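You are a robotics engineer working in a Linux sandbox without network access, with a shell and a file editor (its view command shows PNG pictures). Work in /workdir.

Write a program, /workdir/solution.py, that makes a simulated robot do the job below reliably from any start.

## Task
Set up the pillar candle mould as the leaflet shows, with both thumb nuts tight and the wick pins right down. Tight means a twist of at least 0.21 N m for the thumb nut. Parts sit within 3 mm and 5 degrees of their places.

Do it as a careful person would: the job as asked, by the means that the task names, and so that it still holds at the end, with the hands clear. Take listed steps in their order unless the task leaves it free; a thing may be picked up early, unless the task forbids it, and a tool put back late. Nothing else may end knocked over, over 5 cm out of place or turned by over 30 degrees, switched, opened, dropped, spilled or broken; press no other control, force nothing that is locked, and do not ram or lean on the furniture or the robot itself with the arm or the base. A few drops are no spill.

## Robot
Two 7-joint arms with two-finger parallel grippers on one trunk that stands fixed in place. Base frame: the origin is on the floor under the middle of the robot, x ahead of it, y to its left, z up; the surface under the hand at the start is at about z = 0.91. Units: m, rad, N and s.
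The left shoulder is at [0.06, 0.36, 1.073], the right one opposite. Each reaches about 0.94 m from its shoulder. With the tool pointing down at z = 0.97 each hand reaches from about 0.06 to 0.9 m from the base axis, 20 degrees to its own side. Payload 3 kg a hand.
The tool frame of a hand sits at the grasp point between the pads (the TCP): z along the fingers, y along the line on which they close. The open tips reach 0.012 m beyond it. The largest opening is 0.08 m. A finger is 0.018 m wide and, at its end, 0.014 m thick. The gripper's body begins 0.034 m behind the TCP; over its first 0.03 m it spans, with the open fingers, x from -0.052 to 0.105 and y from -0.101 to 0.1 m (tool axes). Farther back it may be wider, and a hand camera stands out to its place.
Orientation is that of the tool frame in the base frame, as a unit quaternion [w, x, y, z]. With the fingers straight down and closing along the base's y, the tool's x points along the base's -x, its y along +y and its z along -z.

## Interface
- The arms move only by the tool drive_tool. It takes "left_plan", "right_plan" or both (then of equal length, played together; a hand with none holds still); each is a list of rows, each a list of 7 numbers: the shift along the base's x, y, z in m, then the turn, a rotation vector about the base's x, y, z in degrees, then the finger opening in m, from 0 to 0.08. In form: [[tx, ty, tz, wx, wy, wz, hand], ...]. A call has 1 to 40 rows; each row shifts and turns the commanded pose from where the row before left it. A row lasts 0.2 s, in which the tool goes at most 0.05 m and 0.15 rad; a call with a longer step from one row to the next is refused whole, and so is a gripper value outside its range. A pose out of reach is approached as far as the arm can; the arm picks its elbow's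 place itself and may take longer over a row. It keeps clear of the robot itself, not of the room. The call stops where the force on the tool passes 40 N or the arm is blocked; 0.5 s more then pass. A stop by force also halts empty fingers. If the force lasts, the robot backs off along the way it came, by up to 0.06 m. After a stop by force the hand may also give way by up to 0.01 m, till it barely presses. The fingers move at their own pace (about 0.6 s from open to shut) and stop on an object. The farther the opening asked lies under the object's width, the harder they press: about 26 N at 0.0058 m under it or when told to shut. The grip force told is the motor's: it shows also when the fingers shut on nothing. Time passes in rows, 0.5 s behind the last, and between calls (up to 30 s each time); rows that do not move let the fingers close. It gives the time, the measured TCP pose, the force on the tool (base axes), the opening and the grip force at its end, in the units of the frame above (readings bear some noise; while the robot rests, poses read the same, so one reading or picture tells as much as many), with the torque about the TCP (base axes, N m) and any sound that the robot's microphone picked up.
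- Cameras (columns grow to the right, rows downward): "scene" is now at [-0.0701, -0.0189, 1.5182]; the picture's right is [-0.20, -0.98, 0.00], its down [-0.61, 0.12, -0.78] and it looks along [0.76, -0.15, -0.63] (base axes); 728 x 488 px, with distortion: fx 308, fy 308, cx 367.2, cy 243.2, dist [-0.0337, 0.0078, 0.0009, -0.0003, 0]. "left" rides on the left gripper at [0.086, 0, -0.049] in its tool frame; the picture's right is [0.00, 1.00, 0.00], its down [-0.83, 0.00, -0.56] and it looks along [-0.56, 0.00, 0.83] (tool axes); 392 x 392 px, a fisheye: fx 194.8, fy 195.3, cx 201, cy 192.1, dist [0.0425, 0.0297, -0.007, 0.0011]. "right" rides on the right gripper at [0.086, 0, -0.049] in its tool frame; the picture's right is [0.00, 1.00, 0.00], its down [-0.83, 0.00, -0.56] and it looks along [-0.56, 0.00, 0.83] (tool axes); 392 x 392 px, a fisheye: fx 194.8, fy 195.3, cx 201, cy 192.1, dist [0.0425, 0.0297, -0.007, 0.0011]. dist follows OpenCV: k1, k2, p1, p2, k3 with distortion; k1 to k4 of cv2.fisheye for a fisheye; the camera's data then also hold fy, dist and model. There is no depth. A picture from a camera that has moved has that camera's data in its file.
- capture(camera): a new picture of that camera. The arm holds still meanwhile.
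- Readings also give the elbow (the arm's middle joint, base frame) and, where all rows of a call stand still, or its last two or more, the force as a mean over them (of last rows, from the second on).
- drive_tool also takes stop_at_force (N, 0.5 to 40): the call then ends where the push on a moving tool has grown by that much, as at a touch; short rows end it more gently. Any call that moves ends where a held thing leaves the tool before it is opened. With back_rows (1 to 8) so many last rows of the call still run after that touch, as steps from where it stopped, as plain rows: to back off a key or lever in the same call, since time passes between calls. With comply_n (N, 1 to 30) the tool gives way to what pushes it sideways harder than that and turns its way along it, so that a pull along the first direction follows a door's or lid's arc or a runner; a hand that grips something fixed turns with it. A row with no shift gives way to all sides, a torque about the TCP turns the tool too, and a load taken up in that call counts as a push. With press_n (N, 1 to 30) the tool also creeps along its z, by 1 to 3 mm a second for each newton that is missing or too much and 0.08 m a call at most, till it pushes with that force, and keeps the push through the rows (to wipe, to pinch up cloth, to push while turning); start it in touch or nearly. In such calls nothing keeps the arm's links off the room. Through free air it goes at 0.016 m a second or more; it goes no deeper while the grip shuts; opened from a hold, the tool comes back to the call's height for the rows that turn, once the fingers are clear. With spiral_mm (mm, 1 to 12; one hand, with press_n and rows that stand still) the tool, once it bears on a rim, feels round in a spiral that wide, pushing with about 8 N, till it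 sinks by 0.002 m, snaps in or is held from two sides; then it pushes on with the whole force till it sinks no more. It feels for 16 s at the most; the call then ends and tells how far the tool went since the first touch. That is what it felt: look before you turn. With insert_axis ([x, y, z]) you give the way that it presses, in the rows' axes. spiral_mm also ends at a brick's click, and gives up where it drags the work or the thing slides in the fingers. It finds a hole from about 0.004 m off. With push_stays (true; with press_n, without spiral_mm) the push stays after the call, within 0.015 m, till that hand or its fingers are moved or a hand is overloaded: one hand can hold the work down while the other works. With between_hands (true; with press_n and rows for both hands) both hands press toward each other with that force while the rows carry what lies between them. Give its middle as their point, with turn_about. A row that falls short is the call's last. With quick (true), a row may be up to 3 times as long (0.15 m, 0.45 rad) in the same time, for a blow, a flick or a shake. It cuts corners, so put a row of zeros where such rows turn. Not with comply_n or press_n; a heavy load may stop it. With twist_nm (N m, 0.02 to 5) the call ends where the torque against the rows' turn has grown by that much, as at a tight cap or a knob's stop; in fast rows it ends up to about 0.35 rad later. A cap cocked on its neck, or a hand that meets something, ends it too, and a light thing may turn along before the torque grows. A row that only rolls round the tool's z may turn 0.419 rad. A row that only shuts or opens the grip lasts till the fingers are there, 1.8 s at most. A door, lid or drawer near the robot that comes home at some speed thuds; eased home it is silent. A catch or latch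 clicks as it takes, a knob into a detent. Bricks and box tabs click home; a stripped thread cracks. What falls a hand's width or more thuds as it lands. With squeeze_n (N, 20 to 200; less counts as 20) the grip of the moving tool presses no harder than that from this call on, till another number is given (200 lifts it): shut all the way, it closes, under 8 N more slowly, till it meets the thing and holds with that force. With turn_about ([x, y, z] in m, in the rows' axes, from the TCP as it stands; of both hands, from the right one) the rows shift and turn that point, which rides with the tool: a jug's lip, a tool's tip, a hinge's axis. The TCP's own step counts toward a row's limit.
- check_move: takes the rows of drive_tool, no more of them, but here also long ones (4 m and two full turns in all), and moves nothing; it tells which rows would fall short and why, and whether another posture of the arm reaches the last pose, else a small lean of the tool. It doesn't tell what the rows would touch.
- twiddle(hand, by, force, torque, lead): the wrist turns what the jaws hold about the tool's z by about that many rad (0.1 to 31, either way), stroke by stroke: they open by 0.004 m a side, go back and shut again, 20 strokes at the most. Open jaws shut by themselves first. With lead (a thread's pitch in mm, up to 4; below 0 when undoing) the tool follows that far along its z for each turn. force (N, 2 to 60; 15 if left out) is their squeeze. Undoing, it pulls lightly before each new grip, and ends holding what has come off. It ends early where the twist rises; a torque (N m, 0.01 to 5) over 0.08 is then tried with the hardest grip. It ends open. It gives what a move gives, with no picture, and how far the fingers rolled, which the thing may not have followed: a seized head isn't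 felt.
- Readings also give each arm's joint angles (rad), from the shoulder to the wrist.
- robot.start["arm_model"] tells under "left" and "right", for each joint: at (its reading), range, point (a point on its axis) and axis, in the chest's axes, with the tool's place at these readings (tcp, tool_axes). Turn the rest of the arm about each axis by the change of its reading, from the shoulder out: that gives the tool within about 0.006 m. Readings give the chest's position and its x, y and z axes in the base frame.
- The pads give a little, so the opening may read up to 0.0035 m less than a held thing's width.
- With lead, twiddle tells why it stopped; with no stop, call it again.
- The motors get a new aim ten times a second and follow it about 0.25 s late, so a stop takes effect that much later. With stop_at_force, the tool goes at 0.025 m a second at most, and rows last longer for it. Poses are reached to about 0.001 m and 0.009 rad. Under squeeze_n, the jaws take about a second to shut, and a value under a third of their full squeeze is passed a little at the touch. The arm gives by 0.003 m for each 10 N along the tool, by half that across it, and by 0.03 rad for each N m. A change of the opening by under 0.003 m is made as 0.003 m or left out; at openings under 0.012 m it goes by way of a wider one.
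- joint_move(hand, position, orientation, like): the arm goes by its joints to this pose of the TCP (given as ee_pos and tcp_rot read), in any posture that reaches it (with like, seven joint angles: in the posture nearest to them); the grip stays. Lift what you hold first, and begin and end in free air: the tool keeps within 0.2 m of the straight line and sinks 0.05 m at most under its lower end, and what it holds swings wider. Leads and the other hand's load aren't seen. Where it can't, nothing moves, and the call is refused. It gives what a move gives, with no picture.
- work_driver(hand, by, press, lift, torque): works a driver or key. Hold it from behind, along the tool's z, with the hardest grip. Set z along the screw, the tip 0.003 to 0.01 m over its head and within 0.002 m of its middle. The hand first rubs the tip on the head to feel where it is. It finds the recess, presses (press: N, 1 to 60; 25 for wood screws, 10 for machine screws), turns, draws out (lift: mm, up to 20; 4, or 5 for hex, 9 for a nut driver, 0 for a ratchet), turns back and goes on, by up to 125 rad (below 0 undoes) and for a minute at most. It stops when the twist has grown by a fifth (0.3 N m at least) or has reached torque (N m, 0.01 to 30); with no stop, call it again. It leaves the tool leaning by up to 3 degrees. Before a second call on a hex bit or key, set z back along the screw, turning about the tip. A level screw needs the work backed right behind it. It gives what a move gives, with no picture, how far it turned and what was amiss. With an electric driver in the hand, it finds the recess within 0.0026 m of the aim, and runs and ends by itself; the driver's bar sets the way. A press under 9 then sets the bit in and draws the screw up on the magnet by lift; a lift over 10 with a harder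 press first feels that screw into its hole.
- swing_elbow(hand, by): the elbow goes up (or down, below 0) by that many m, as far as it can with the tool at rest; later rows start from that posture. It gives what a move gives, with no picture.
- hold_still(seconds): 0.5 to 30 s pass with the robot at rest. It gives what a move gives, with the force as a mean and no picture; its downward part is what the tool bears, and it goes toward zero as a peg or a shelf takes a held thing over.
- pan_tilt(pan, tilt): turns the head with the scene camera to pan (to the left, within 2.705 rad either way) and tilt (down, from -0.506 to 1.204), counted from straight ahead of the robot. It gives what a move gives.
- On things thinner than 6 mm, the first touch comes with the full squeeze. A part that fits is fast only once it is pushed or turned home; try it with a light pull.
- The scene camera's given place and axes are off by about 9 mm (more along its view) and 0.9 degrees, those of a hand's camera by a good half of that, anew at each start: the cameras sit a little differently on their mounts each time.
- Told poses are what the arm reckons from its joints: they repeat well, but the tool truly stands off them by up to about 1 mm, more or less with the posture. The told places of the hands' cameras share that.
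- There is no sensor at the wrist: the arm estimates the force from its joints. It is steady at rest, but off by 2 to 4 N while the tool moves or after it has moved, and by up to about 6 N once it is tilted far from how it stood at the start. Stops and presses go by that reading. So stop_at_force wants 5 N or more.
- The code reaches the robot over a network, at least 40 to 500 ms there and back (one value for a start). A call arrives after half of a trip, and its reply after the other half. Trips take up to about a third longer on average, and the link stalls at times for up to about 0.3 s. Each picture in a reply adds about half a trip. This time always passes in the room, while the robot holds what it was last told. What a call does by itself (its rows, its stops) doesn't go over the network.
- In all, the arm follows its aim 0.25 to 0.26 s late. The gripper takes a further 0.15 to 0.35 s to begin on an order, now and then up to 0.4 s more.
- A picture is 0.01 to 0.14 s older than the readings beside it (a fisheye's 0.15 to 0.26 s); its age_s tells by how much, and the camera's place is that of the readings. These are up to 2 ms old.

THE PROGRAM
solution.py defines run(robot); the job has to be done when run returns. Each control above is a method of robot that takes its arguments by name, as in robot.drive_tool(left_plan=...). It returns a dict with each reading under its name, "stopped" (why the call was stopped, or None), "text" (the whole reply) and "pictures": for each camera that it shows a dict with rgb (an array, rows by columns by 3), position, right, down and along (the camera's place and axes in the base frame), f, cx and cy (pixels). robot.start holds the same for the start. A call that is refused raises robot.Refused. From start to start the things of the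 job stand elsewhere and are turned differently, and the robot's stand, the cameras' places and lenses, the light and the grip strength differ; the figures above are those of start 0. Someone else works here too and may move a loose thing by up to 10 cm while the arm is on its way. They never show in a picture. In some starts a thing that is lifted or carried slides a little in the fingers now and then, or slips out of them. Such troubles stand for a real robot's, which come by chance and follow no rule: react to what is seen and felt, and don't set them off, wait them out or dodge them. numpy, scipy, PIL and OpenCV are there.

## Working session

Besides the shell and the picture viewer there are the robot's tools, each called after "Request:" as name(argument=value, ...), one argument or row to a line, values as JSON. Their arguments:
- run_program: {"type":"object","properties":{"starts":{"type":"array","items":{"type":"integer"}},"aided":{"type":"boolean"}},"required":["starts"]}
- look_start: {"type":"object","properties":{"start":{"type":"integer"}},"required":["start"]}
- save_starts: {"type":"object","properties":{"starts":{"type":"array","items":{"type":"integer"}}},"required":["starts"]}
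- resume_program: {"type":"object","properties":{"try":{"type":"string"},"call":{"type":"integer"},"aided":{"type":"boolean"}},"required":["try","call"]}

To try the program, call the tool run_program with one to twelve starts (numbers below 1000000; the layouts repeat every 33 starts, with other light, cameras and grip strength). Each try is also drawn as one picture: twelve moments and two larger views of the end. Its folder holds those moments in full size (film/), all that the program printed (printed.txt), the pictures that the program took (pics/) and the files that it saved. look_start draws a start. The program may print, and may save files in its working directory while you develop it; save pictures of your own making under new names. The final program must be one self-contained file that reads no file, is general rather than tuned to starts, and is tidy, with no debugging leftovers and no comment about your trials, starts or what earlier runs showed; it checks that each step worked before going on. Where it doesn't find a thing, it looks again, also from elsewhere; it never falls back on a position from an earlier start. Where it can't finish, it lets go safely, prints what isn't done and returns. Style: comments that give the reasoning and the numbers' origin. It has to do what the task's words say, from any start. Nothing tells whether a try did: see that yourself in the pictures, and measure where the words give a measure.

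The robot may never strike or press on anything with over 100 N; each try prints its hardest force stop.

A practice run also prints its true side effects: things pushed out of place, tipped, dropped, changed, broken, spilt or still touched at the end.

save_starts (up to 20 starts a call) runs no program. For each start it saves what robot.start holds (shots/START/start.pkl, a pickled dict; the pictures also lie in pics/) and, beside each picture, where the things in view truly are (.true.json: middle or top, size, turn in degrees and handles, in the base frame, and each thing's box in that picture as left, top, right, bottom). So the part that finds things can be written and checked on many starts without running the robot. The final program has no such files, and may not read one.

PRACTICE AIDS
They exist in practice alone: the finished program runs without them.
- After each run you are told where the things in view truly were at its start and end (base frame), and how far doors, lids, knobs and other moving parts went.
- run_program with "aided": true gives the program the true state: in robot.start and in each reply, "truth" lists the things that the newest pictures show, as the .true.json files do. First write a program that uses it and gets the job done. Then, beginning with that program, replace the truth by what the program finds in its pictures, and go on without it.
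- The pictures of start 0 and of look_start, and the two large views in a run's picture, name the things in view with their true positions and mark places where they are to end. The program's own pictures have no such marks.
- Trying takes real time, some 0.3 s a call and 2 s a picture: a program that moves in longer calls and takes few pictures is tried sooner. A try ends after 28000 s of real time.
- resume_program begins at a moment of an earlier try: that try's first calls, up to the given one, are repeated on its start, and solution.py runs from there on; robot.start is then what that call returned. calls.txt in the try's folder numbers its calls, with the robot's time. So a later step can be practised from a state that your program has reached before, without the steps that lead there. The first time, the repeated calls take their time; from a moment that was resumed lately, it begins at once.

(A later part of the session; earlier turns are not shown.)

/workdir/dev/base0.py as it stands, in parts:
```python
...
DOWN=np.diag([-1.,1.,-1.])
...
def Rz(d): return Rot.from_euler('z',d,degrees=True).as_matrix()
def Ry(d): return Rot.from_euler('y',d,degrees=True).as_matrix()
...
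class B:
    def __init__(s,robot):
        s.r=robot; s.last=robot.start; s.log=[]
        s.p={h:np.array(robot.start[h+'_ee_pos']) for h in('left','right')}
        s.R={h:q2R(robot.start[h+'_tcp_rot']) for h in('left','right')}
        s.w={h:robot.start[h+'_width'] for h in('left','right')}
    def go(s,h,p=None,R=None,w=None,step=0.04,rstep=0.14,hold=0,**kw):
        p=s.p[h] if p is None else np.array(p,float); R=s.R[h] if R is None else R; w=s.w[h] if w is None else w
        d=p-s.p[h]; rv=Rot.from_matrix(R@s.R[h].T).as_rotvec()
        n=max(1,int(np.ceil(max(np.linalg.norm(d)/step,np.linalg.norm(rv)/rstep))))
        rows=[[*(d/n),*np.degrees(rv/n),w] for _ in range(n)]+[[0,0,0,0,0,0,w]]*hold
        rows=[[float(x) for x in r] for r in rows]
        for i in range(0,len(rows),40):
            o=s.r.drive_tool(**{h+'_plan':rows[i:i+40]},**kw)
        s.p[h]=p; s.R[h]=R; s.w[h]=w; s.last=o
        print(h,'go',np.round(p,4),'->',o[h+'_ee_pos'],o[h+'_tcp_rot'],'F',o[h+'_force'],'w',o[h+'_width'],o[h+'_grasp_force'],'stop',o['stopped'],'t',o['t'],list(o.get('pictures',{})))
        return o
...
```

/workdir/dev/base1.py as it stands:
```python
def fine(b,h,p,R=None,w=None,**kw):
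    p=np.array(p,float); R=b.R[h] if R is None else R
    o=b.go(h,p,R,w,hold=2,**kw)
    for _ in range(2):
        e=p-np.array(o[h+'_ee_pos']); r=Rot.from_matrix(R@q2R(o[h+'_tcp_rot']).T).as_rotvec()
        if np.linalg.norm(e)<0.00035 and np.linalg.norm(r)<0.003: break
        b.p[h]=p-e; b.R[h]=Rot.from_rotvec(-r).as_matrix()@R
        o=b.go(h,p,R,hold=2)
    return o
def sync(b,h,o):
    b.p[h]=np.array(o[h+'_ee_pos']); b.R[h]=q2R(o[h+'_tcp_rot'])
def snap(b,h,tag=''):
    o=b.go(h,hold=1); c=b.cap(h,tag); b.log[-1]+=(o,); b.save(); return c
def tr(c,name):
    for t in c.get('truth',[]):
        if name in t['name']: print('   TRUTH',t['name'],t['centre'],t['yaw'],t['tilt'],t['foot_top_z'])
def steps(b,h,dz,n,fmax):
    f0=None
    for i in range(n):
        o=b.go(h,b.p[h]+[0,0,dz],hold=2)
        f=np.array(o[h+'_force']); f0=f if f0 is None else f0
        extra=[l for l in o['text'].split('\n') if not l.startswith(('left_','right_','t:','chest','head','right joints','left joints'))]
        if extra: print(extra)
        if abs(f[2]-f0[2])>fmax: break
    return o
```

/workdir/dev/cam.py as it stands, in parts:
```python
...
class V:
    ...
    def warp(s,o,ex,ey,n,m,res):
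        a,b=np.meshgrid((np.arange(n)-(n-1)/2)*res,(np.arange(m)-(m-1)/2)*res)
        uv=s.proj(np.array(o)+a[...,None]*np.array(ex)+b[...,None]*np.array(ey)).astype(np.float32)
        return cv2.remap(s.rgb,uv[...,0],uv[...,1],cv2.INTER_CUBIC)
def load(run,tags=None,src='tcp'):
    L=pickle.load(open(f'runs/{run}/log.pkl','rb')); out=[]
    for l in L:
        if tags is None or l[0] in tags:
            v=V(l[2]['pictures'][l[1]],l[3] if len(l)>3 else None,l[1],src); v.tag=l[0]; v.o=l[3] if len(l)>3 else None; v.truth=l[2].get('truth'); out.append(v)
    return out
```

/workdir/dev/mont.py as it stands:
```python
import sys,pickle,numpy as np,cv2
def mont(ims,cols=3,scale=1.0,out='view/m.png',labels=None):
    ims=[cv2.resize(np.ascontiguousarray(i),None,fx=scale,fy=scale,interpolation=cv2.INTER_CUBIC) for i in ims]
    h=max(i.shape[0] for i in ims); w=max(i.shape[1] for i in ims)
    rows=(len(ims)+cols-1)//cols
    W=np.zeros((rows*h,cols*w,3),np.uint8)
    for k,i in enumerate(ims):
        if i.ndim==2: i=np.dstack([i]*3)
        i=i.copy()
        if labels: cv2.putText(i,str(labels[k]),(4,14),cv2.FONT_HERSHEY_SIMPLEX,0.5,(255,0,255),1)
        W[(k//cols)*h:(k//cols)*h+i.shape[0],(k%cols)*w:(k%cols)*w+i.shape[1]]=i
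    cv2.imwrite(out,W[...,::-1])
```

```bash
cd /workdir && python3 - <<'E'
import json,numpy as np,glob
for s in range(33):
    T={}
    for c in ('scene','left','right'):
        for t in json.load(open(f'shots/{s}/pics/000_{c}.true.json'))['things']:
            T[(t['name'],tuple(t['centre']))]=t
    T=list(T.values())
    d=[(round(float(np.hypot(t['centre'][0]-.06,t['centre'][1]+.36)),2),t['name'].split()[0]) for t in T]
    pl=[t for t in T if t['name']=='mould plate']
    print(s,len(T),sorted(d)[::-1][:4],pl[0]['centre'][:2] if pl else None,pl[0]['yaw'] if pl else None)
E
```

```text
0 14 [(0.92, 'medium'), (0.85, 'red'), (0.79, 'yellow'), (0.76, 'narrow')] [0.707, -0.177] -96.0
1 14 [(0.89, 'medium'), (0.84, 'yellow'), (0.76, 'blue'), (0.72, 'mould')] [0.754, -0.173] 100.0
2 14 [(0.91, 'yellow'), (0.78, 'medium'), (0.76, 'narrow'), (0.75, 'wide')] [0.646, -0.159] -73.0
3 14 [(0.89, 'narrow'), (0.84, 'red'), (0.71, 'wide'), (0.7, 'yellow')] [0.649, -0.193] -91.0
4 15 [(0.91, 'narrow'), (0.87, 'leaflet'), (0.81, 'yellow'), (0.78, 'wide')] [0.702, -0.189] 121.0
5 14 [(0.9, 'yellow'), (0.84, 'wide'), (0.81, 'red'), (0.77, 'medium')] [0.691, -0.153] 90.0
6 14 [(0.86, 'yellow'), (0.75, 'wide'), (0.73, 'red'), (0.72, 'narrow')] [0.653, -0.189] -87.0
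7 14 [(0.97, 'yellow'), (0.82, 'wide'), (0.8, 'narrow'), (0.75, 'red')] [0.634, -0.15] 84.0
8 14 [(1.01, 'medium'), (0.83, 'yellow'), (0.77, 'narrow'), (0.73, 'red')] [0.699, -0.174] 136.0
9 14 [(0.8, 'yellow'), (0.79, 'wide'), (0.73, 'red'), (0.71, 'wick')] [0.695, -0.197] -87.0
10 14 [(0.82, 'medium'), (0.81, 'wide'), (0.75, 'yellow'), (0.73, 'wick')] [0.678, -0.175] -90.0
11 14 [(0.78, 'red'), (0.77, 'narrow'), (0.76, 'wide'), (0.72, 'medium')] [0.685, -0.192] -90.0
12 14 [(0.81, 'narrow'), (0.79, 'wide'), (0.72, 'mould'), (0.67, 'wick')] [0.749, -0.144] 90.0
13 15 [(0.94, 'leaflet'), (0.84, 'yellow'), (0.77, 'wide'), (0.76, 'red')] [0.649, -0.147] -92.0
14 14 [(0.95, 'wide'), (0.77, 'red'), (0.76, 'yellow'), (0.74, 'narrow')] [0.663, -0.217] -86.0
15 14 [(0.96, 'medium'), (0.79, 'yellow'), (0.79, 'narrow'), (0.75, 'red')] [0.682, -0.167] -90.0
16 14 [(0.95, 'red'), (0.81, 'narrow'), (0.74, 'wide'), (0.73, 'yellow')] [0.659, -0.161] -88.0
17 13 [(0.82, 'red'), (0.79, 'yellow'), (0.78, 'medium'), (0.72, 'wide')] [0.665, -0.144] -77.0
18 13 [(0.9, 'narrow'), (0.83, 'wide'), (0.82, 'red'), (0.77, 'yellow')] [0.728, -0.175] -90.0
19 14 [(0.91, 'wide'), (0.84, 'yellow'), (0.79, 'narrow'), (0.75, 'medium')] [0.652, -0.177] -95.0
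20 14 [(0.9, 'yellow'), (0.74, 'narrow'), (0.73, 'wide'), (0.73, 'wick')] [0.685, -0.175] -87.0
21 14 [(0.87, 'wide'), (0.84, 'narrow'), (0.78, 'blue'), (0.76, 'medium')] [0.699, -0.248] -93.0
22 13 [(0.91, 'narrow'), (0.81, 'wide'), (0.78, 'blue'), (0.74, 'yellow')] [0.649, -0.191] 89.0
23 15 [(0.93, 'yellow'), (0.9, 'leaflet'), (0.86, 'medium'), (0.77, 'blue')] [0.678, -0.175] -90.0
24 14 [(0.89, 'medium'), (0.78, 'wide'), (0.72, 'yellow'), (0.72, 'mould')] [0.774, -0.479] -92.0
25 14 [(0.92, 'medium'), (0.82, 'yellow'), (0.82, 'red'), (0.79, 'wide')] [0.731, -0.187] -31.0
26 13 [(0.95, 'narrow'), (0.83, 'wide'), (0.77, 'red'), (0.74, 'medium')] [0.725, -0.241] -91.0
27 14 [(0.88, 'wide'), (0.88, 'narrow'), (0.75, 'yellow'), (0.74, 'red')] [0.678, -0.175] -90.0
28 14 [(0.94, 'red'), (0.91, 'narrow'), (0.79, 'yellow'), (0.74, 'wide')] [0.688, -0.187] -91.0
29 14 [(0.89, 'narrow'), (0.78, 'yellow'), (0.76, 'wide'), (0.76, 'red')] [0.666, -0.201] -88.0
30 13 [(0.81, 'wide'), (0.78, 'red'), (0.76, 'yellow'), (0.73, 'wick')] [0.667, -0.169] -89.0
31 14 [(0.95, 'yellow'), (0.8, 'wide'), (0.75, 'narrow'), (0.7, 'medium')] [0.717, -0.199] 93.0
32 14 [(0.92, 'yellow'), (0.83, 'medium'), (0.79, 'wide'), (0.75, 'narrow')] [0.675, -0.231] -82.0
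```

Request:
look_start(
  start=11,
)

```text
t: 0.0
left_ee_pos: [0.5571, 0.055, 1.2568]
left_tcp_rot: [0.0, 0.0, 1.0, 0.0]
left_force: [0.0, 0.0, 0.0]
left_wrist_torque: [0.0, 0.0, 0.0]
left_width: 0.0801
left_grasp_force: 0.0
left_joint angles: [0.403, 0.094, 0.157, 1.475, -0.014, 1.574, 0.56]
left_elbow: [0.157, 0.3053, 1.3799]
right_ee_pos: [0.4517, -0.4663, 1.2194]
right_tcp_rot: [0.0, 0.0, 1.0, 0.001]
right_force: [0.0, 0.0, 0.0]
right_wrist_torque: [0.0, 0.0, 0.0]
right_width: 0.0801
right_grasp_force: 0.1
right_joint angles: [-0.202, -0.483, -0.049, 2.175, -0.021, 1.449, -0.243]
right_elbow: [-0.013, -0.3489, 1.391]
chest position: [0.0001, 0.0001, 1.073]
chest axes: [[1.0, 0.0, 0.0], [0.0, 1.0, 0.0], [0.0, 0.0, 1.0]]
head pan, tilt: [-0.241, 0.682]
pictures: runs/007_start11/pics/000_scene.png, runs/007_start11/pics/000_right.png, runs/007_start11/pics/000_left.png
```

```bash
cd /workdir && python3 - <<'E'
import json
for t in json.load(open(f'shots/11/pics/000_scene.true.json'))['things']: print(t['name'],t['centre'],t['yaw'],t['size'])
import pickle
s=pickle.load(open('shots/11/start.pkl','rb')); print(s['left_ee_pos'],s['right_ee_pos'])
E
```

```text
mould plate [0.685, -0.192, 0.978] -90.0 [0.25, 0.084, 0.136]
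red silicone cone [0.762, -0.017, 0.922] -120.0 [0.044, 0.044, 0.024]
narrow mould tube [0.781, -0.097, 0.95] 97.0 [0.042, 0.042, 0.08]
yellow silicone cone [0.576, -0.117, 0.922] -168.0 [0.051, 0.051, 0.024]
medium mould tube [0.579, 0.14, 0.95] 66.0 [0.049, 0.049, 0.08]
blue silicone cone [0.595, 0.03, 0.922] -62.0 [0.058, 0.058, 0.024]
wide mould tube [0.692, 0.064, 0.95] -168.0 [0.056, 0.056, 0.08]
clamp bar [0.521, -0.436, 0.916] 89.0 [0.24, 0.02, 0.012]
wick pin [0.747, -0.377, 0.977] -14.0 [0.014, 0.014, 0.121]
wick pin [0.735, -0.426, 0.977] -14.0 [0.014, 0.014, 0.121]
wick pin [0.725, -0.467, 0.977] -14.0 [0.014, 0.014, 0.121]
thumb nut [0.595, -0.225, 0.917] 98.0 [0.03, 0.03, 0.015]
thumb nut [0.636, -0.471, 0.917] -1.0 [0.03, 0.03, 0.015]
pin holder [0.735, -0.424, 0.932] -104.0 [0.14, 0.05, 0.045]
[0.5571, 0.055, 1.2568] [0.4517, -0.4663, 1.2194]
```

View /workdir/runs/007_start11/pics/000_scene.png

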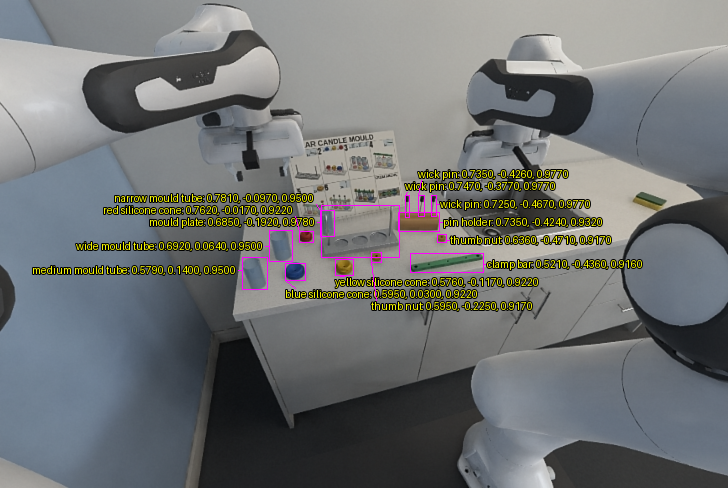

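```bash
cd /workdir && python3 - <<'E'
import sys; sys.path.insert(0,'dev')
from cam import *
from mont import mont
s=pickle.load(open('shots/11/start.pkl','rb'))
ims=[]
for c in ('scene','right','left'):
    v=V(s['pictures'][c])
    ims.append(v.warp([0.685,-0.192,0.928],[0,-1,0],[-1,0,0],600,300,0.0006))
mont(ims,1,1,'view/a.png')
E
```

```text
(no output)
```

View /workdir/view/a.png

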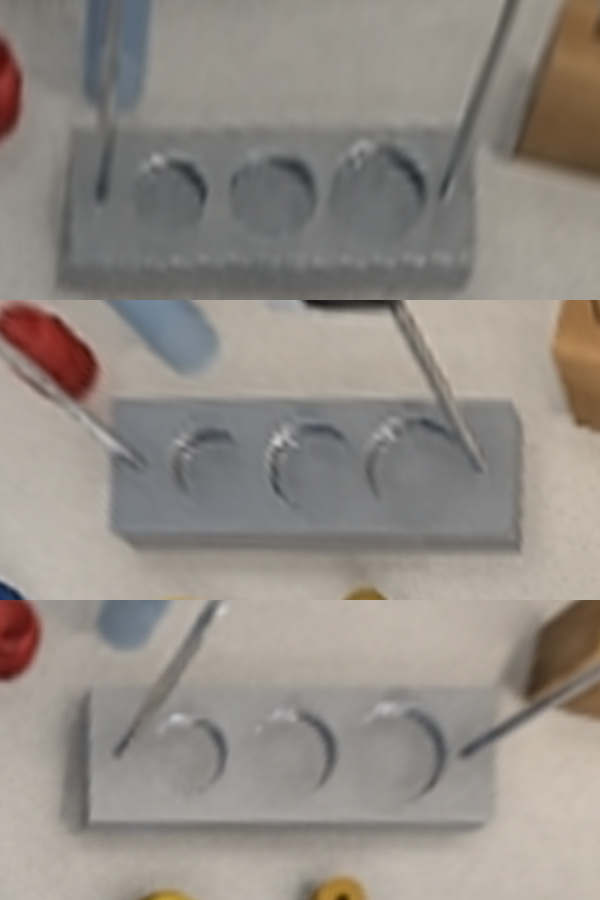

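```bash
cd /workdir && python3 - <<'E'
s=open('dev/base0.py').read()
s=s.replace("        print(h,'go',","        if s.verbose or o['stopped']: print(h,'go',").replace("s.r=robot;","s.verbose=False; s.r=robot;")
open('dev/base0.py','w').write(s)
E
cat > dev/base2.py <<'E'
def ori(yaw,lean=0): return Rz(yaw)@Ry(lean)@DOWN
def extra(o): return [l for l in o['text'].split('\n') if not l.startswith(('left_','right_','t:','chest','head','right joints','left joints'))]
def show(b,h,tag,o=None):
    o=o or b.last
    print(tag,o[h+'_ee_pos'],'F',o[h+'_force'],'T',o[h+'_wrist_torque'],'w',o[h+'_width'],o[h+'_grasp_force'],'t',o['t'],extra(o))
def turn(b,h,yaw,lean=0,p=None,**kw):
    y0=np.degrees(np.arctan2(-b.R[h][0,1],b.R[h][1,1]))
    if y0<-100: y0+=360
    if abs(yaw-y0)>170:
        b.go(h,None if p is None else (b.p[h]+p)/2,ori((yaw+y0)/2,lean),**kw)
    return b.go(h,p,ori(yaw,lean),**kw)
def where(b,h,name,near=None):
    c=snap(b,h,'pre'); T=[t for t in c['truth'] if name in t['name']]
    if not T:
        c=b.r.capture(camera='scene'); T=[t for t in c['truth'] if name in t['name']]
    if near is not None: T.sort(key=lambda t:np.linalg.norm(np.array(t['centre'][:2])-near[:2]))
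    return T[0]
def press(b,h,dz,n,fmax,tag=''):
    f0=None; out=[]
    for i in range(n):
        o=b.go(h,b.p[h]+[0,0,dz],hold=2)
        f=np.array(o[h+'_force']); f0=f if f0 is None else f0
        out.append(f"{o[h+'_ee_pos'][2]:.4f}:{f[2]:.1f}"+(str(extra(o)) if extra(o) else ''))
        if abs(f[2]-f0[2])>fmax: break
    print(tag,' '.join(out)); return o
def pick(b,h,name,xy,z,yaw,lean,w=0.08,up=1.14,sq=20):
    xy=np.array(xy[:2],float)
    turn(b,h,yaw,lean,np.array([*xy,up]),w=w)
    for _ in range(3):
        t=where(b,h,name,xy); q=np.array(t['centre'][:2])
        if np.linalg.norm(q-xy)>0.002: print('MOVED',name,q)
        xy=q; b.go(h,[*xy,max(z+0.05,1.0)])
        t=where(b,h,name,xy)
        if np.linalg.norm(t['centre'][:2]-xy)<0.002: break
    fine(b,h,[*xy,z]); snap(b,h,'pre')
    b.go(h,w=0.0,hold=6,squeeze_n=sq); show(b,h,'grip '+name); snap(b,h,'held')
    b.go(h,[*xy,up]); tr(snap(b,h,'held'),name)
PC=np.array([0.685,-0.192,0]); AX=np.array([0,-1.,0])
def P(s,z): return PC+s*AX+[0,0,z]
E
cat > dev/ex5.py <<'E'
def run(robot):
    b=B(robot); h='right'
    b.go('left',[0.5,0.4,1.25])
    for name,xy,s,yp,yaw,w in (('red',(0.762,-0.017),-0.064,-65,-65,0.056),('yellow',(0.576,-0.117),0,10,10,0.062),('blue',(0.595,0.03),0.064,30,65,0.069)):
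        pick(b,h,name,xy,0.930,yp,10,up=1.12)
        turn(b,h,yaw,10,P(s,1.12)); b.go(h,P(s,0.97))
        fine(b,h,P(s,0.952)); snap(b,h,'held')
        press(b,h,-0.002,9,7,name)
        b.go(h,w=w,hold=4); sync(b,h,b.last)
        b.go(h,P(s,1.12)); tr(snap(b,h,'held'),name)
    for name,xy,s,yp,yaw in (('narrow',(0.781,-0.097),-0.064,0,-90),('medium',(0.579,0.14),0,60,90),('wide',(0.692,0.064),0.064,60,90)):
        pick(b,h,name,xy,0.980,yp,0,up=1.14)
        turn(b,h,yaw,0,P(s,1.14)); b.go(h,P(s,1.04))
        fine(b,h,P(s,1.022)); snap(b,h,'held')
        press(b,h,-0.002,18,20,name); tr(snap(b,h,'held'),name)
        b.go(h,w=0.08,hold=4); sync(b,h,b.last)
        b.go(h,P(s,1.14)); tr(snap(b,h,'held'),name)
E
cat dev/base0.py dev/base1.py dev/base2.py dev/ex5.py > solution.py
```

```text
(no output)
```

Request:
run_program(
  starts=[11],
  aided=true,
)

```text
start 11: the program crashed; ended at 0 s after 1 calls; force stops 0; side effects: none; picture: runs/008_start11/film.png
truly, at the start (base frame, m): mould plate middle [0.685, -0.192, 0.978], turned -90.0 degrees; red silicone cone middle [0.762, -0.017, 0.922], turned -120.0 degrees; narrow mould tube middle [0.781, -0.097, 0.95], turned 97.0 degrees; yellow silicone cone middle [0.576, -0.117, 0.922], turned -168.0 degrees; medium mould tube middle [0.579, 0.14, 0.95], turned 66.0 degrees; blue silicone cone middle [0.595, 0.03, 0.922], turned -62.0 degrees; wide mould tube middle [0.692, 0.064, 0.95], turned -168.0 degrees; clamp bar middle [0.521, -0.436, 0.916], turned 89.0 degrees; wick pin middle [0.747, -0.377, 0.977], turned -14.0 degrees; wick pin middle [0.735, -0.426, 0.977], turned -14.0 degrees; wick pin middle [0.725, -0.467, 0.977], turned -14.0 degrees; thumb nut middle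 [0.595, -0.225, 0.917], turned 98.0 degrees; thumb nut middle [0.636, -0.471, 0.917], turned -1.0 degrees; pin holder middle [0.735, -0.424, 0.932], turned -104.0 degrees
truly, at the end (base frame, m): mould plate middle [0.685, -0.192, 0.978], turned -90.0 degrees; red silicone cone middle [0.762, -0.017, 0.922], turned -120.0 degrees; narrow mould tube middle [0.781, -0.097, 0.95], turned 97.0 degrees; yellow silicone cone middle [0.576, -0.117, 0.922], turned -168.0 degrees; medium mould tube middle [0.579, 0.14, 0.95], turned 66.0 degrees; blue silicone cone middle [0.595, 0.03, 0.922], turned -62.0 degrees; wide mould tube middle [0.692, 0.064, 0.95], turned -168.0 degrees; clamp bar middle [0.521, -0.436, 0.916], turned 89.0 degrees; wick pin middle [0.747, -0.377, 0.977], turned -14.0 degrees; wick pin middle [0.735, -0.426, 0.977], turned -14.0 degrees; wick pin middle [0.725, -0.467, 0.977], turned -14.0 degrees; thumb nut middle [0.595, -0.225, 0.917], turned 98.0 degrees; thumb nut middle [0.636, -0.471, 0.917], turned -1.0 degrees; pin holder middle [0.735, -0.424, 0.932], turned -104.0 degrees
Traceback (most recent call last):
  File "solution.py", line 97, in run
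    b.go('left',[0.5,0.4,1.25])
    ~~~~^^^^^^^^^^^^^^^^^^^^^^^
  File "solution.py", line 23, in go
    o=s.r.drive_tool(**{h+'_plan':rows[i:i+40]},**kw)
Refused: 0.0801 is not a number from 0 to 0.08
```

```bash
cd /workdir && sed -i "s/s.w={h:robot.start\[h+'_width'\] for/s.w={h:min(0.08,max(0,robot.start[h+'_width'])) for/" dev/base0.py && cat dev/base0.py dev/base1.py dev/base2.py dev/ex5.py > solution.py
```

```text
(no output)
```

Request:
run_program(
  starts=[11],
  aided=true,
)

```text
start 11: the program ran to its end; ended at 314 s after 241 calls; force stops 11, the hardest at 53 N; side effects: none; picture: runs/009_start11/film.png
truly, at the start (base frame, m): mould plate middle [0.685, -0.192, 0.978], turned -90.0 degrees; red silicone cone middle [0.762, -0.017, 0.922], turned -120.0 degrees; narrow mould tube middle [0.781, -0.097, 0.95], turned 97.0 degrees; yellow silicone cone middle [0.576, -0.117, 0.922], turned -168.0 degrees; medium mould tube middle [0.579, 0.14, 0.95], turned 66.0 degrees; blue silicone cone middle [0.595, 0.03, 0.922], turned -62.0 degrees; wide mould tube middle [0.692, 0.064, 0.95], turned -168.0 degrees; clamp bar middle [0.521, -0.436, 0.916], turned 89.0 degrees; wick pin middle [0.747, -0.377, 0.977], turned -14.0 degrees; wick pin middle [0.735, -0.426, 0.977], turned -14.0 degrees; wick pin middle [0.725, -0.467, 0.977], turned -14.0 degrees; thumb nut middle [0.595, -0.225, 0.917], turned 98.0 degrees; thumb nut middle [0.636, -0.471, 0.917], turned -1.0 degrees; pin holder middle [0.735, -0.424, 0.932], turned -104.0 degrees
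truly, at the end (base frame, m): mould plate middle [0.645, -0.134, 0.994], turned -18.0 degrees; red silicone cone middle [0.762, -0.017, 0.922], turned -120.0 degrees; narrow mould tube middle [0.712, -0.15, 0.968], turned 48.0 degrees; yellow silicone cone middle [0.58, -0.107, 0.922], turned -168.0 degrees; medium mould tube middle [0.625, -0.252, 0.934], turned 165.0 degrees; blue silicone cone middle [0.595, 0.03, 0.922], turned -62.0 degrees; wide mould tube middle [0.719, -0.278, 0.938], turned -106.0 degrees; clamp bar middle [0.521, -0.436, 0.916], turned 89.0 degrees; wick pin middle [0.747, -0.377, 0.977], turned -14.0 degrees; wick pin middle [0.735, -0.426, 0.977], turned -14.0 degrees; wick pin middle [0.725, -0.467, 0.977], turned -14.0 degrees; thumb nut middle [0.594, -0.225, 0.917], turned 97.0 degrees; thumb nut middle [0.636, -0.471, 0.917], turned -1.0 degrees; pin holder middle [0.735, -0.424, 0.932], turned -104.0 degrees; leaflet middle [0.949, -0.207, 1.043], turned -84.0 degrees
truly, parts that move: sink unit cupboard door turns from 0 (shut) to 94 (open) degrees: 0 at the start, 0 to 0 on the way, 0 at the end
so far: 11, the hardest at 53 N'] 0.9918:0.1['stops so far: 11, the hardest at 53 N'] 0.9898:0.3['stops so far: 11, the hardest at 53 N'] 0.9893:3.5['stops so far: 11, the hardest at 53 N'] 0.9892:6.7['stops so far: 11, the hardest at 53 N']
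   TRUTH narrow mould tube [0.685, -0.127, 0.98] -4.0 2 [0.939, 1.022]
   TRUTH narrow mould tube [0.69, -0.128, 0.978] -4.0 8 [0.935, 1.021]
MOVED medium [0.579 0.144]
grip medium [0.579, 0.1445, 0.9807] F [2.0, -0.9, -0.1] T [0.17, 0.4, -0.13] w 0.0484 16.6 t 221.8 ['stops so far: 11, the hardest at 53 N']
   TRUTH medium mould tube [0.579, 0.144, 1.11] 67.0 0 [1.07, 1.15]
medium 1.0206:1.3['stops so far: 11, the hardest at 53 N'] 1.0186:1.6['stops so far: 11, the hardest at 53 N'] 1.0165:0.7['stops so far: 11, the hardest at 53 N'] 1.0140:-0.2['stops so far: 11, the hardest at 53 N'] 1.0120:-0.2['stops so far: 11, the hardest at 53 N'] 1.0105:0.5['stops so far: 11, the hardest at 53 N'] 1.0090:3.6['stops so far: 11, the hardest at 53 N'] 1.0086:5.9['stops so far: 11, the hardest at 53 N'] 1.0085:7.5['stops so far: 11, the hardest at 53 N'] 1.0085:10.9['stops so far: 11, the hardest at 53 N'] 1.0080:12.7['stops so far: 11, the hardest at 53 N'] 1.0069:15.0['stops so far: 11, the hardest at 53 N'] 1.0057:16.3['stops so far: 11, the hardest at 53 N'] 1.0057:19.3['stops so far: 11, the hardest at 53 N'] 1.0044:21.0['stops so far: 11, the hardest at 53 N'] 1.0017:21.3['stops so far: 11, the hardest at 53 N'] 0.9994:20.4['stops so far: 11, the hardest at 53 N'] 0.9969:19.7['stops so far: 11, the hardest at 53 N']
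   TRUTH medium mould tube [0.686, -0.194, 0.975] 101.0 9 [0.931, 1.019]
   TRUTH medium mould tube [0.657, -0.26, 0.935] 163.0 90 [0.9, 0.969]
grip wide [0.6918, 0.0637, 0.9802] F [2.1, 0.2, -0.4] T [-0.02, 0.23, -0.03] w 0.0556 16.7 t 281.2 ['stops so far: 11, the hardest at 53 N']
   TRUTH wide mould tube [0.692, 0.063, 1.094] -168.0 0 [1.054, 1.134]
wide 1.0179:3.0['stops so far: 11, the hardest at 53 N'] 1.0178:6.9['stops so far: 11, the hardest at 53 N'] 1.0177:9.5['stops so far: 11, the hardest at 53 N'] 1.0181:13.0['stops so far: 11, the hardest at 53 N'] 1.0178:15.8['stops so far: 11, the hardest at 53 N'] 1.0161:18.6['stops so far: 11, the hardest at 53 N'] 1.0156:22.5['stops so far: 11, the hardest at 53 N'] 1.0148:23.4['stops so far: 11, the hardest at 53 N']
   TRUTH wide mould tube [0.683, -0.254, 0.995] -138.0 9 [0.949, 1.04]
   TRUTH wide mould tube [0.719, -0.278, 0.938] -106.0 90 [0.904, 0.972]
```

```bash
cd /workdir && sed "s/\['stops so far[^]]*\]//g" runs/009_start11/printed.txt | cut -c1-500 | head -50
```

```text
right go [ 0.762 -0.017  1.   ] -> [0.7463, -0.0389, 1.015] [-0.071, 0.514, 0.854, 0.045] F [1.8, 0.9, 1.5] w 0.0801 0.0 stop stopped in row 4 (right hand): the force on the tool passed its limit at 40 N (the readings are from after the stop); the commanded pose is now the measured one t 9.4 []
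right go [ 0.762 -0.017  0.93 ] -> [0.7464, -0.0396, 1.013] [-0.072, 0.512, 0.855, 0.034] F [0.3, 0.6, 0.2] w 0.0801 0.1 stop stopped in row 2 (right hand): the force on the tool passed its limit at 40 N (the readings are from after the stop); the commanded pose is now the measured one t 11.8 []
right go [ 0.762 -0.017  0.93 ] -> [0.7487, -0.0391, 1.0111] [-0.078, 0.521, 0.85, 0.025] F [0.8, 1.7, 0.5] w 0.0801 0.0 stop stopped in row 2 (right hand): the force on the tool passed its limit at 53 N (the readings are from after the stop); the commanded pose is now the measured one t 12.8 []
right go [ 0.762 -0.017  0.93 ] -> [0.7512, -0.0382, 1.0112] [-0.074, 0.524, 0.848, 0.026] F [-1.1, -0.2, 4.3] w 0.0801 0.0 stop stopped in row 3 (right hand): the force on the tool passed its limit at 40 N (the readings are from after the stop); the commanded pose is now the measured one t 13.9 []
grip red [0.7512, -0.0384, 1.0114] F [0.2, 1.6, 1.0] T [-0.43, -0.02, -0.1] w 0.0003 0.0 t 21.2 
   TRUTH red silicone cone [0.762, -0.017, 0.922] -120.0 0 [0.91, 0.934]
right go [ 0.685 -0.128  0.952] -> [0.6787, -0.1446, 0.9419] [-0.07, 0.531, 0.844, 0.036] F [-0.5, 0.8, 2.3] w 0.0003 0.0 stop stopped in row 2 (right hand): the force on the tool passed its limit at 40 N (the readings are from after the stop); the commanded pose is now the measured one t 31.5 []
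red 0.9500:1.4 0.9481:1.5 0.9461:2.0 0.9443:1.6 0.9421:1.8 0.9403:2.2 0.9383:1.4 0.9360:1.3 0.9359:4.7
   TRUTH red silicone cone [0.762, -0.017, 0.922] -120.0 0 [0.91, 0.934]
right go [ 0.576 -0.117  0.93 ] -> [0.5761, -0.1162, 0.9594] [-0.102, -0.085, 0.991, -0.001] F [2.0, 2.3, 0.4] w 0.0172 0.1 stop stopped in row 3 (right hand): the force on the tool passed its limit at 40 N (the readings are from after the stop); the commanded pose is now the measured one t 63.6 []
right go [ 0.576 -0.117  0.93 ] -> [0.5786, -0.1152, 0.9587] [-0.087, -0.085, 0.993, -0.004] F [-1.8, -1.4, 3.8] w 0.0172 0.0 stop stopped in row 2 (right hand): the force on the tool passed its limit at 41 N (the readings are from after the stop); the commanded pose is now the measured one t 64.6 []
right go [ 0.576 -0.117  0.93 ] -> [0.5802, -0.1149, 0.9585] [-0.082, -0.084, 0.993, -0.003] F [-2.0, 0.4, 3.9] w 0.0172 0.1 stop stopped in row 2 (right hand): the force on the tool passed its limit at 43 N (the readings are from after the stop); the commanded pose is now the measured one t 65.7 []
grip yellow [0.5806, -0.1151, 0.9596] F [3.1, 0.2, 2.5] T [-0.14, 0.4, -0.14] w 0.0 33.5 t 74.8 
   TRUTH yellow silicone cone [0.581, -0.116, 0.922] -168.0 0 [0.91, 0.934]
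yellow 0.9501:1.7 0.9489:3.1 0.9489:6.9 0.9489:10.6
   TRUTH yellow silicone cone [0.581, -0.109, 0.922] -168.0 0 [0.91, 0.934]
right go [0.595 0.03  0.93 ] -> [0.595, 0.0299, 0.9588] [-0.091, -0.257, 0.962, -0.024] F [1.7, -0.5, 0.4] w 0.0801 0.3 stop stopped in row 3 (right hand): the force on the tool passed its limit at 40 N (the readings are from after the stop); the commanded pose is now the measured one t 105.0 []
right go [0.595 0.03  0.93 ] -> [0.5976, 0.0377, 0.9495] [-0.075, -0.269, 0.96, 0.027] F [0.9, 1.8, 0.6] w 0.0801 0.0 stop stopped in row 2 (right hand): the force on the tool passed its limit at 42 N (the readings are from after the stop); the commanded pose is now the measured one t 107.2 []
grip blue [0.5978, 0.0366, 0.9506] F [-1.2, -0.3, 2.8] T [0.31, -0.04, 0.06] w 0.0003 0.0 t 114.4 
   TRUTH blue silicone cone [0.595, 0.03, 0.922] -62.0 0 [0.91, 0.934]
blue 0.9496:-0.4 0.9475:0.5 0.9457:1.3 0.9438:1.2 0.9420:0.3 0.9397:0.9 0.9380:1.4 0.9358:1.7 0.9340:1.7
   TRUTH blue silicone cone [0.595, 0.03, 0.922] -62.0 0 [0.91, 0.934]
MOVED narrow [ 0.79  -0.091]
grip narrow [0.7903, -0.091, 0.9805] F [1.7, 1.7, 3.0] T [-0.23, 0.22, 0.07] w 0.0416 16.6 t 160.9 
   TRUTH narrow mould tube [0.788, -0.092, 1.04] 89.0 0 [1.0, 1.08]
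right go [ 0.685 -0.128  1.04 ] -> [0.6879, -0.1293, 0.9875] [-0.004, 0.708, 0.706, 0.002] F [1.3, 0.7, 3.5] w 0.0424 20.4 stop stopped in row 3 (right hand): the force on the tool passed its limit at 40 N (the readings are from after the stop); the commanded pose is now the measured one t 169.8 []
narrow 1.0200:0.5 1.0178:0.1 1.0158:0.7 1.0138:0.8 1.0116:1.0 1.0094:1.2 1.0083:1.2 1.0061:1.3 1.0039:-0.1 1.0017:-0.4 1.0002:0.4 0.9980:0.2 0.9960:0.3 0.9942:0.5 0.9918:0.1 0.9898:0.3 0.9893:3.5 0.9892:6.7
   TRUTH narrow mould tube [0.685, -0.127, 0.98] -4.0 2 [0.939, 1.022]
   TRUTH narrow mould tube [0.69, -0.128, 0.978] -4.0 8 [0.935, 1.021]
MOVED medium [0.579 0.144]
grip medium [0.579, 0.1445, 0.9807] F [2.0, -0.9, -0.1] T [0.17, 0.4, -0.13] w 0.0484 16.6 t 221.8 
   TRUTH medium mould tube [0.579, 0.144, 1.11] 67.0 0 [1.07, 1.15]
medium 1.0206:1.3 1.0186:1.6 1.0165:0.7 1.0140:-0.2 1.0120:-0.2 1.0105:0.5 1.0090:3.6 1.0086:5.9 1.0085:7.5 1.0085:10.9 1.0080:12.7 1.0069:15.0 1.0057:16.3 1.0057:19.3 1.0044:21.0 1.0017:21.3 0.9994:20.4 0.9969:19.7
   TRUTH medium mould tube [0.686, -0.194, 0.975] 101.0 9 [0.931, 1.019]
   TRUTH medium mould tube [0.657, -0.26, 0.935] 163.0 90 [0.9, 0.969]
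grip wide [0.6918, 0.0637, 0.9802] F [2.1, 0.2, -0.4] T [-0.02, 0.23, -0.03] w 0.0556 16.7 t 281.2 
   TRUTH wide mould tube [0.692, 0.063, 1.094] -168.0 0 [1.054, 1.134]
wide 1.0179:3.0 1.0178:6.9 1.0177:9.5 1.0181:13.0 1.0178:15.8 1.0161:18.6 1.0156:22.5 1.0148:23.4
   TRUTH wide mould tube [0.683, -0.254, 0.995] -138.0 9 [0.949, 1.04]
   TRUTH wide mould tube [0.719, -0.278, 0.938] -106.0 90 [0.904, 0.972]
```

View /workdir/runs/009_start11/film.png

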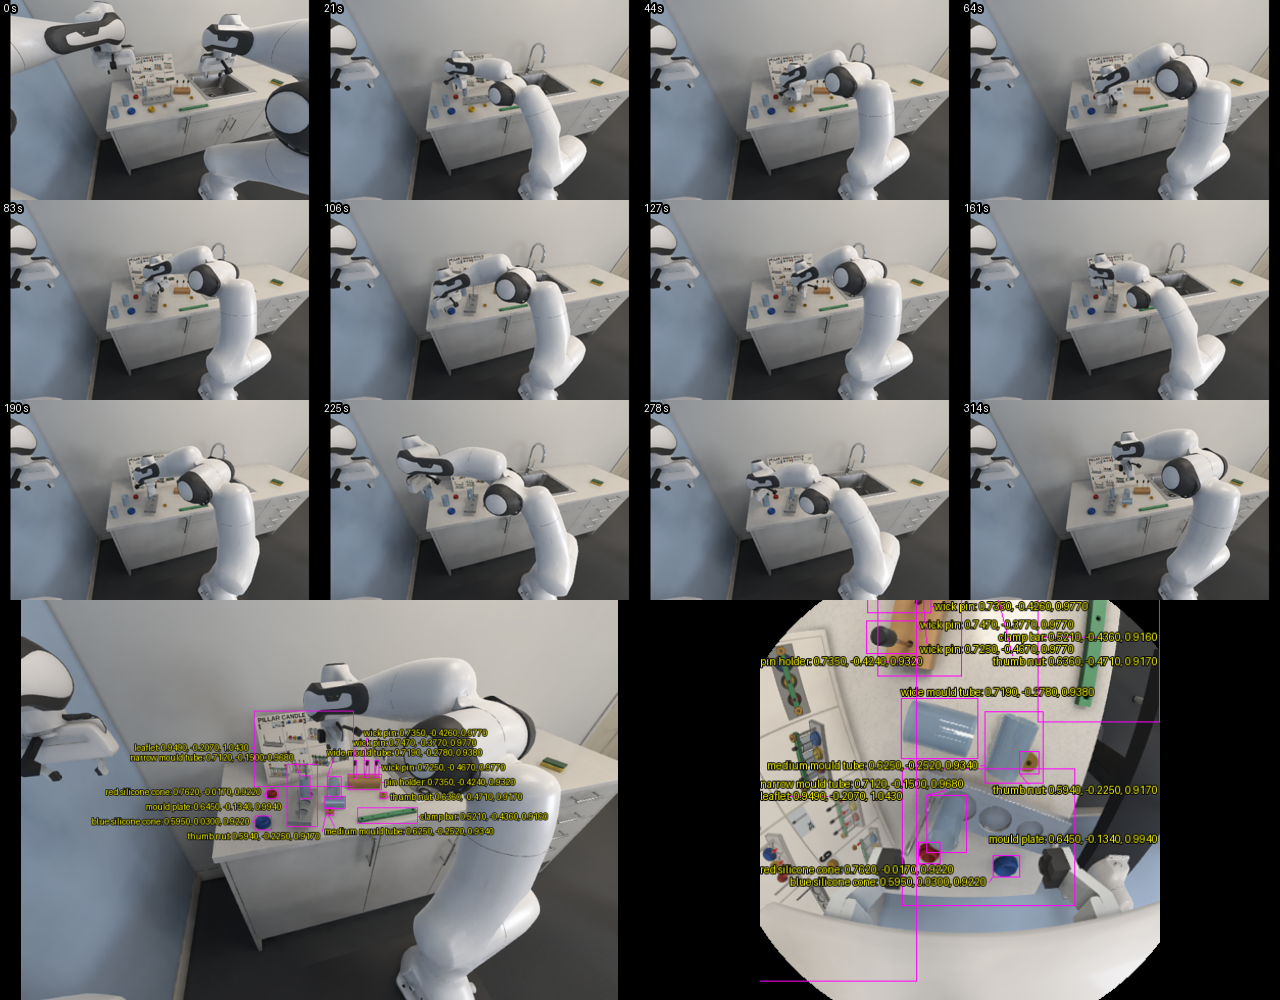

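```bash
mkdir -p /workdir/src && cd /workdir && python3 - <<'E'
import sys; sys.path.insert(0,'dev')
from cam import *
from mont import mont
ims=[]
for s in (0,4,7,8,13,24,25,26):
    st=pickle.load(open(f'shots/{s}/start.pkl','rb'))
    ims.append(st['pictures']['scene']['rgb'])
mont(ims,2,1,'view/a.png',labels=[0,4,7,8,13,24,25,26])
import json
for s in range(33):
    for c in ('scene','left','right'):
        for t in json.load(open(f'shots/{s}/pics/000_{c}.true.json'))['things']:
            if t['name']=='leaflet': print(s,t['centre'],t['size'],t['yaw'],t['tilt'])
E
```

```text
4 [0.922, -0.229, 1.043] [0.42, 0.193, 0.265] -88.0 0
4 [0.922, -0.229, 1.043] [0.42, 0.193, 0.265] -88.0 0
4 [0.922, -0.229, 1.043] [0.42, 0.193, 0.265] -88.0 0
13 [0.962, -0.098, 1.043] [0.42, 0.193, 0.265] -87.0 0
13 [0.962, -0.098, 1.043] [0.42, 0.193, 0.265] -87.0 0
13 [0.962, -0.098, 1.043] [0.42, 0.193, 0.265] -87.0 0
23 [0.946, -0.186, 1.043] [0.42, 0.193, 0.265] -82.0 0
23 [0.946, -0.186, 1.043] [0.42, 0.193, 0.265] -82.0 0
23 [0.946, -0.186, 1.043] [0.42, 0.193, 0.265] -82.0 0
```

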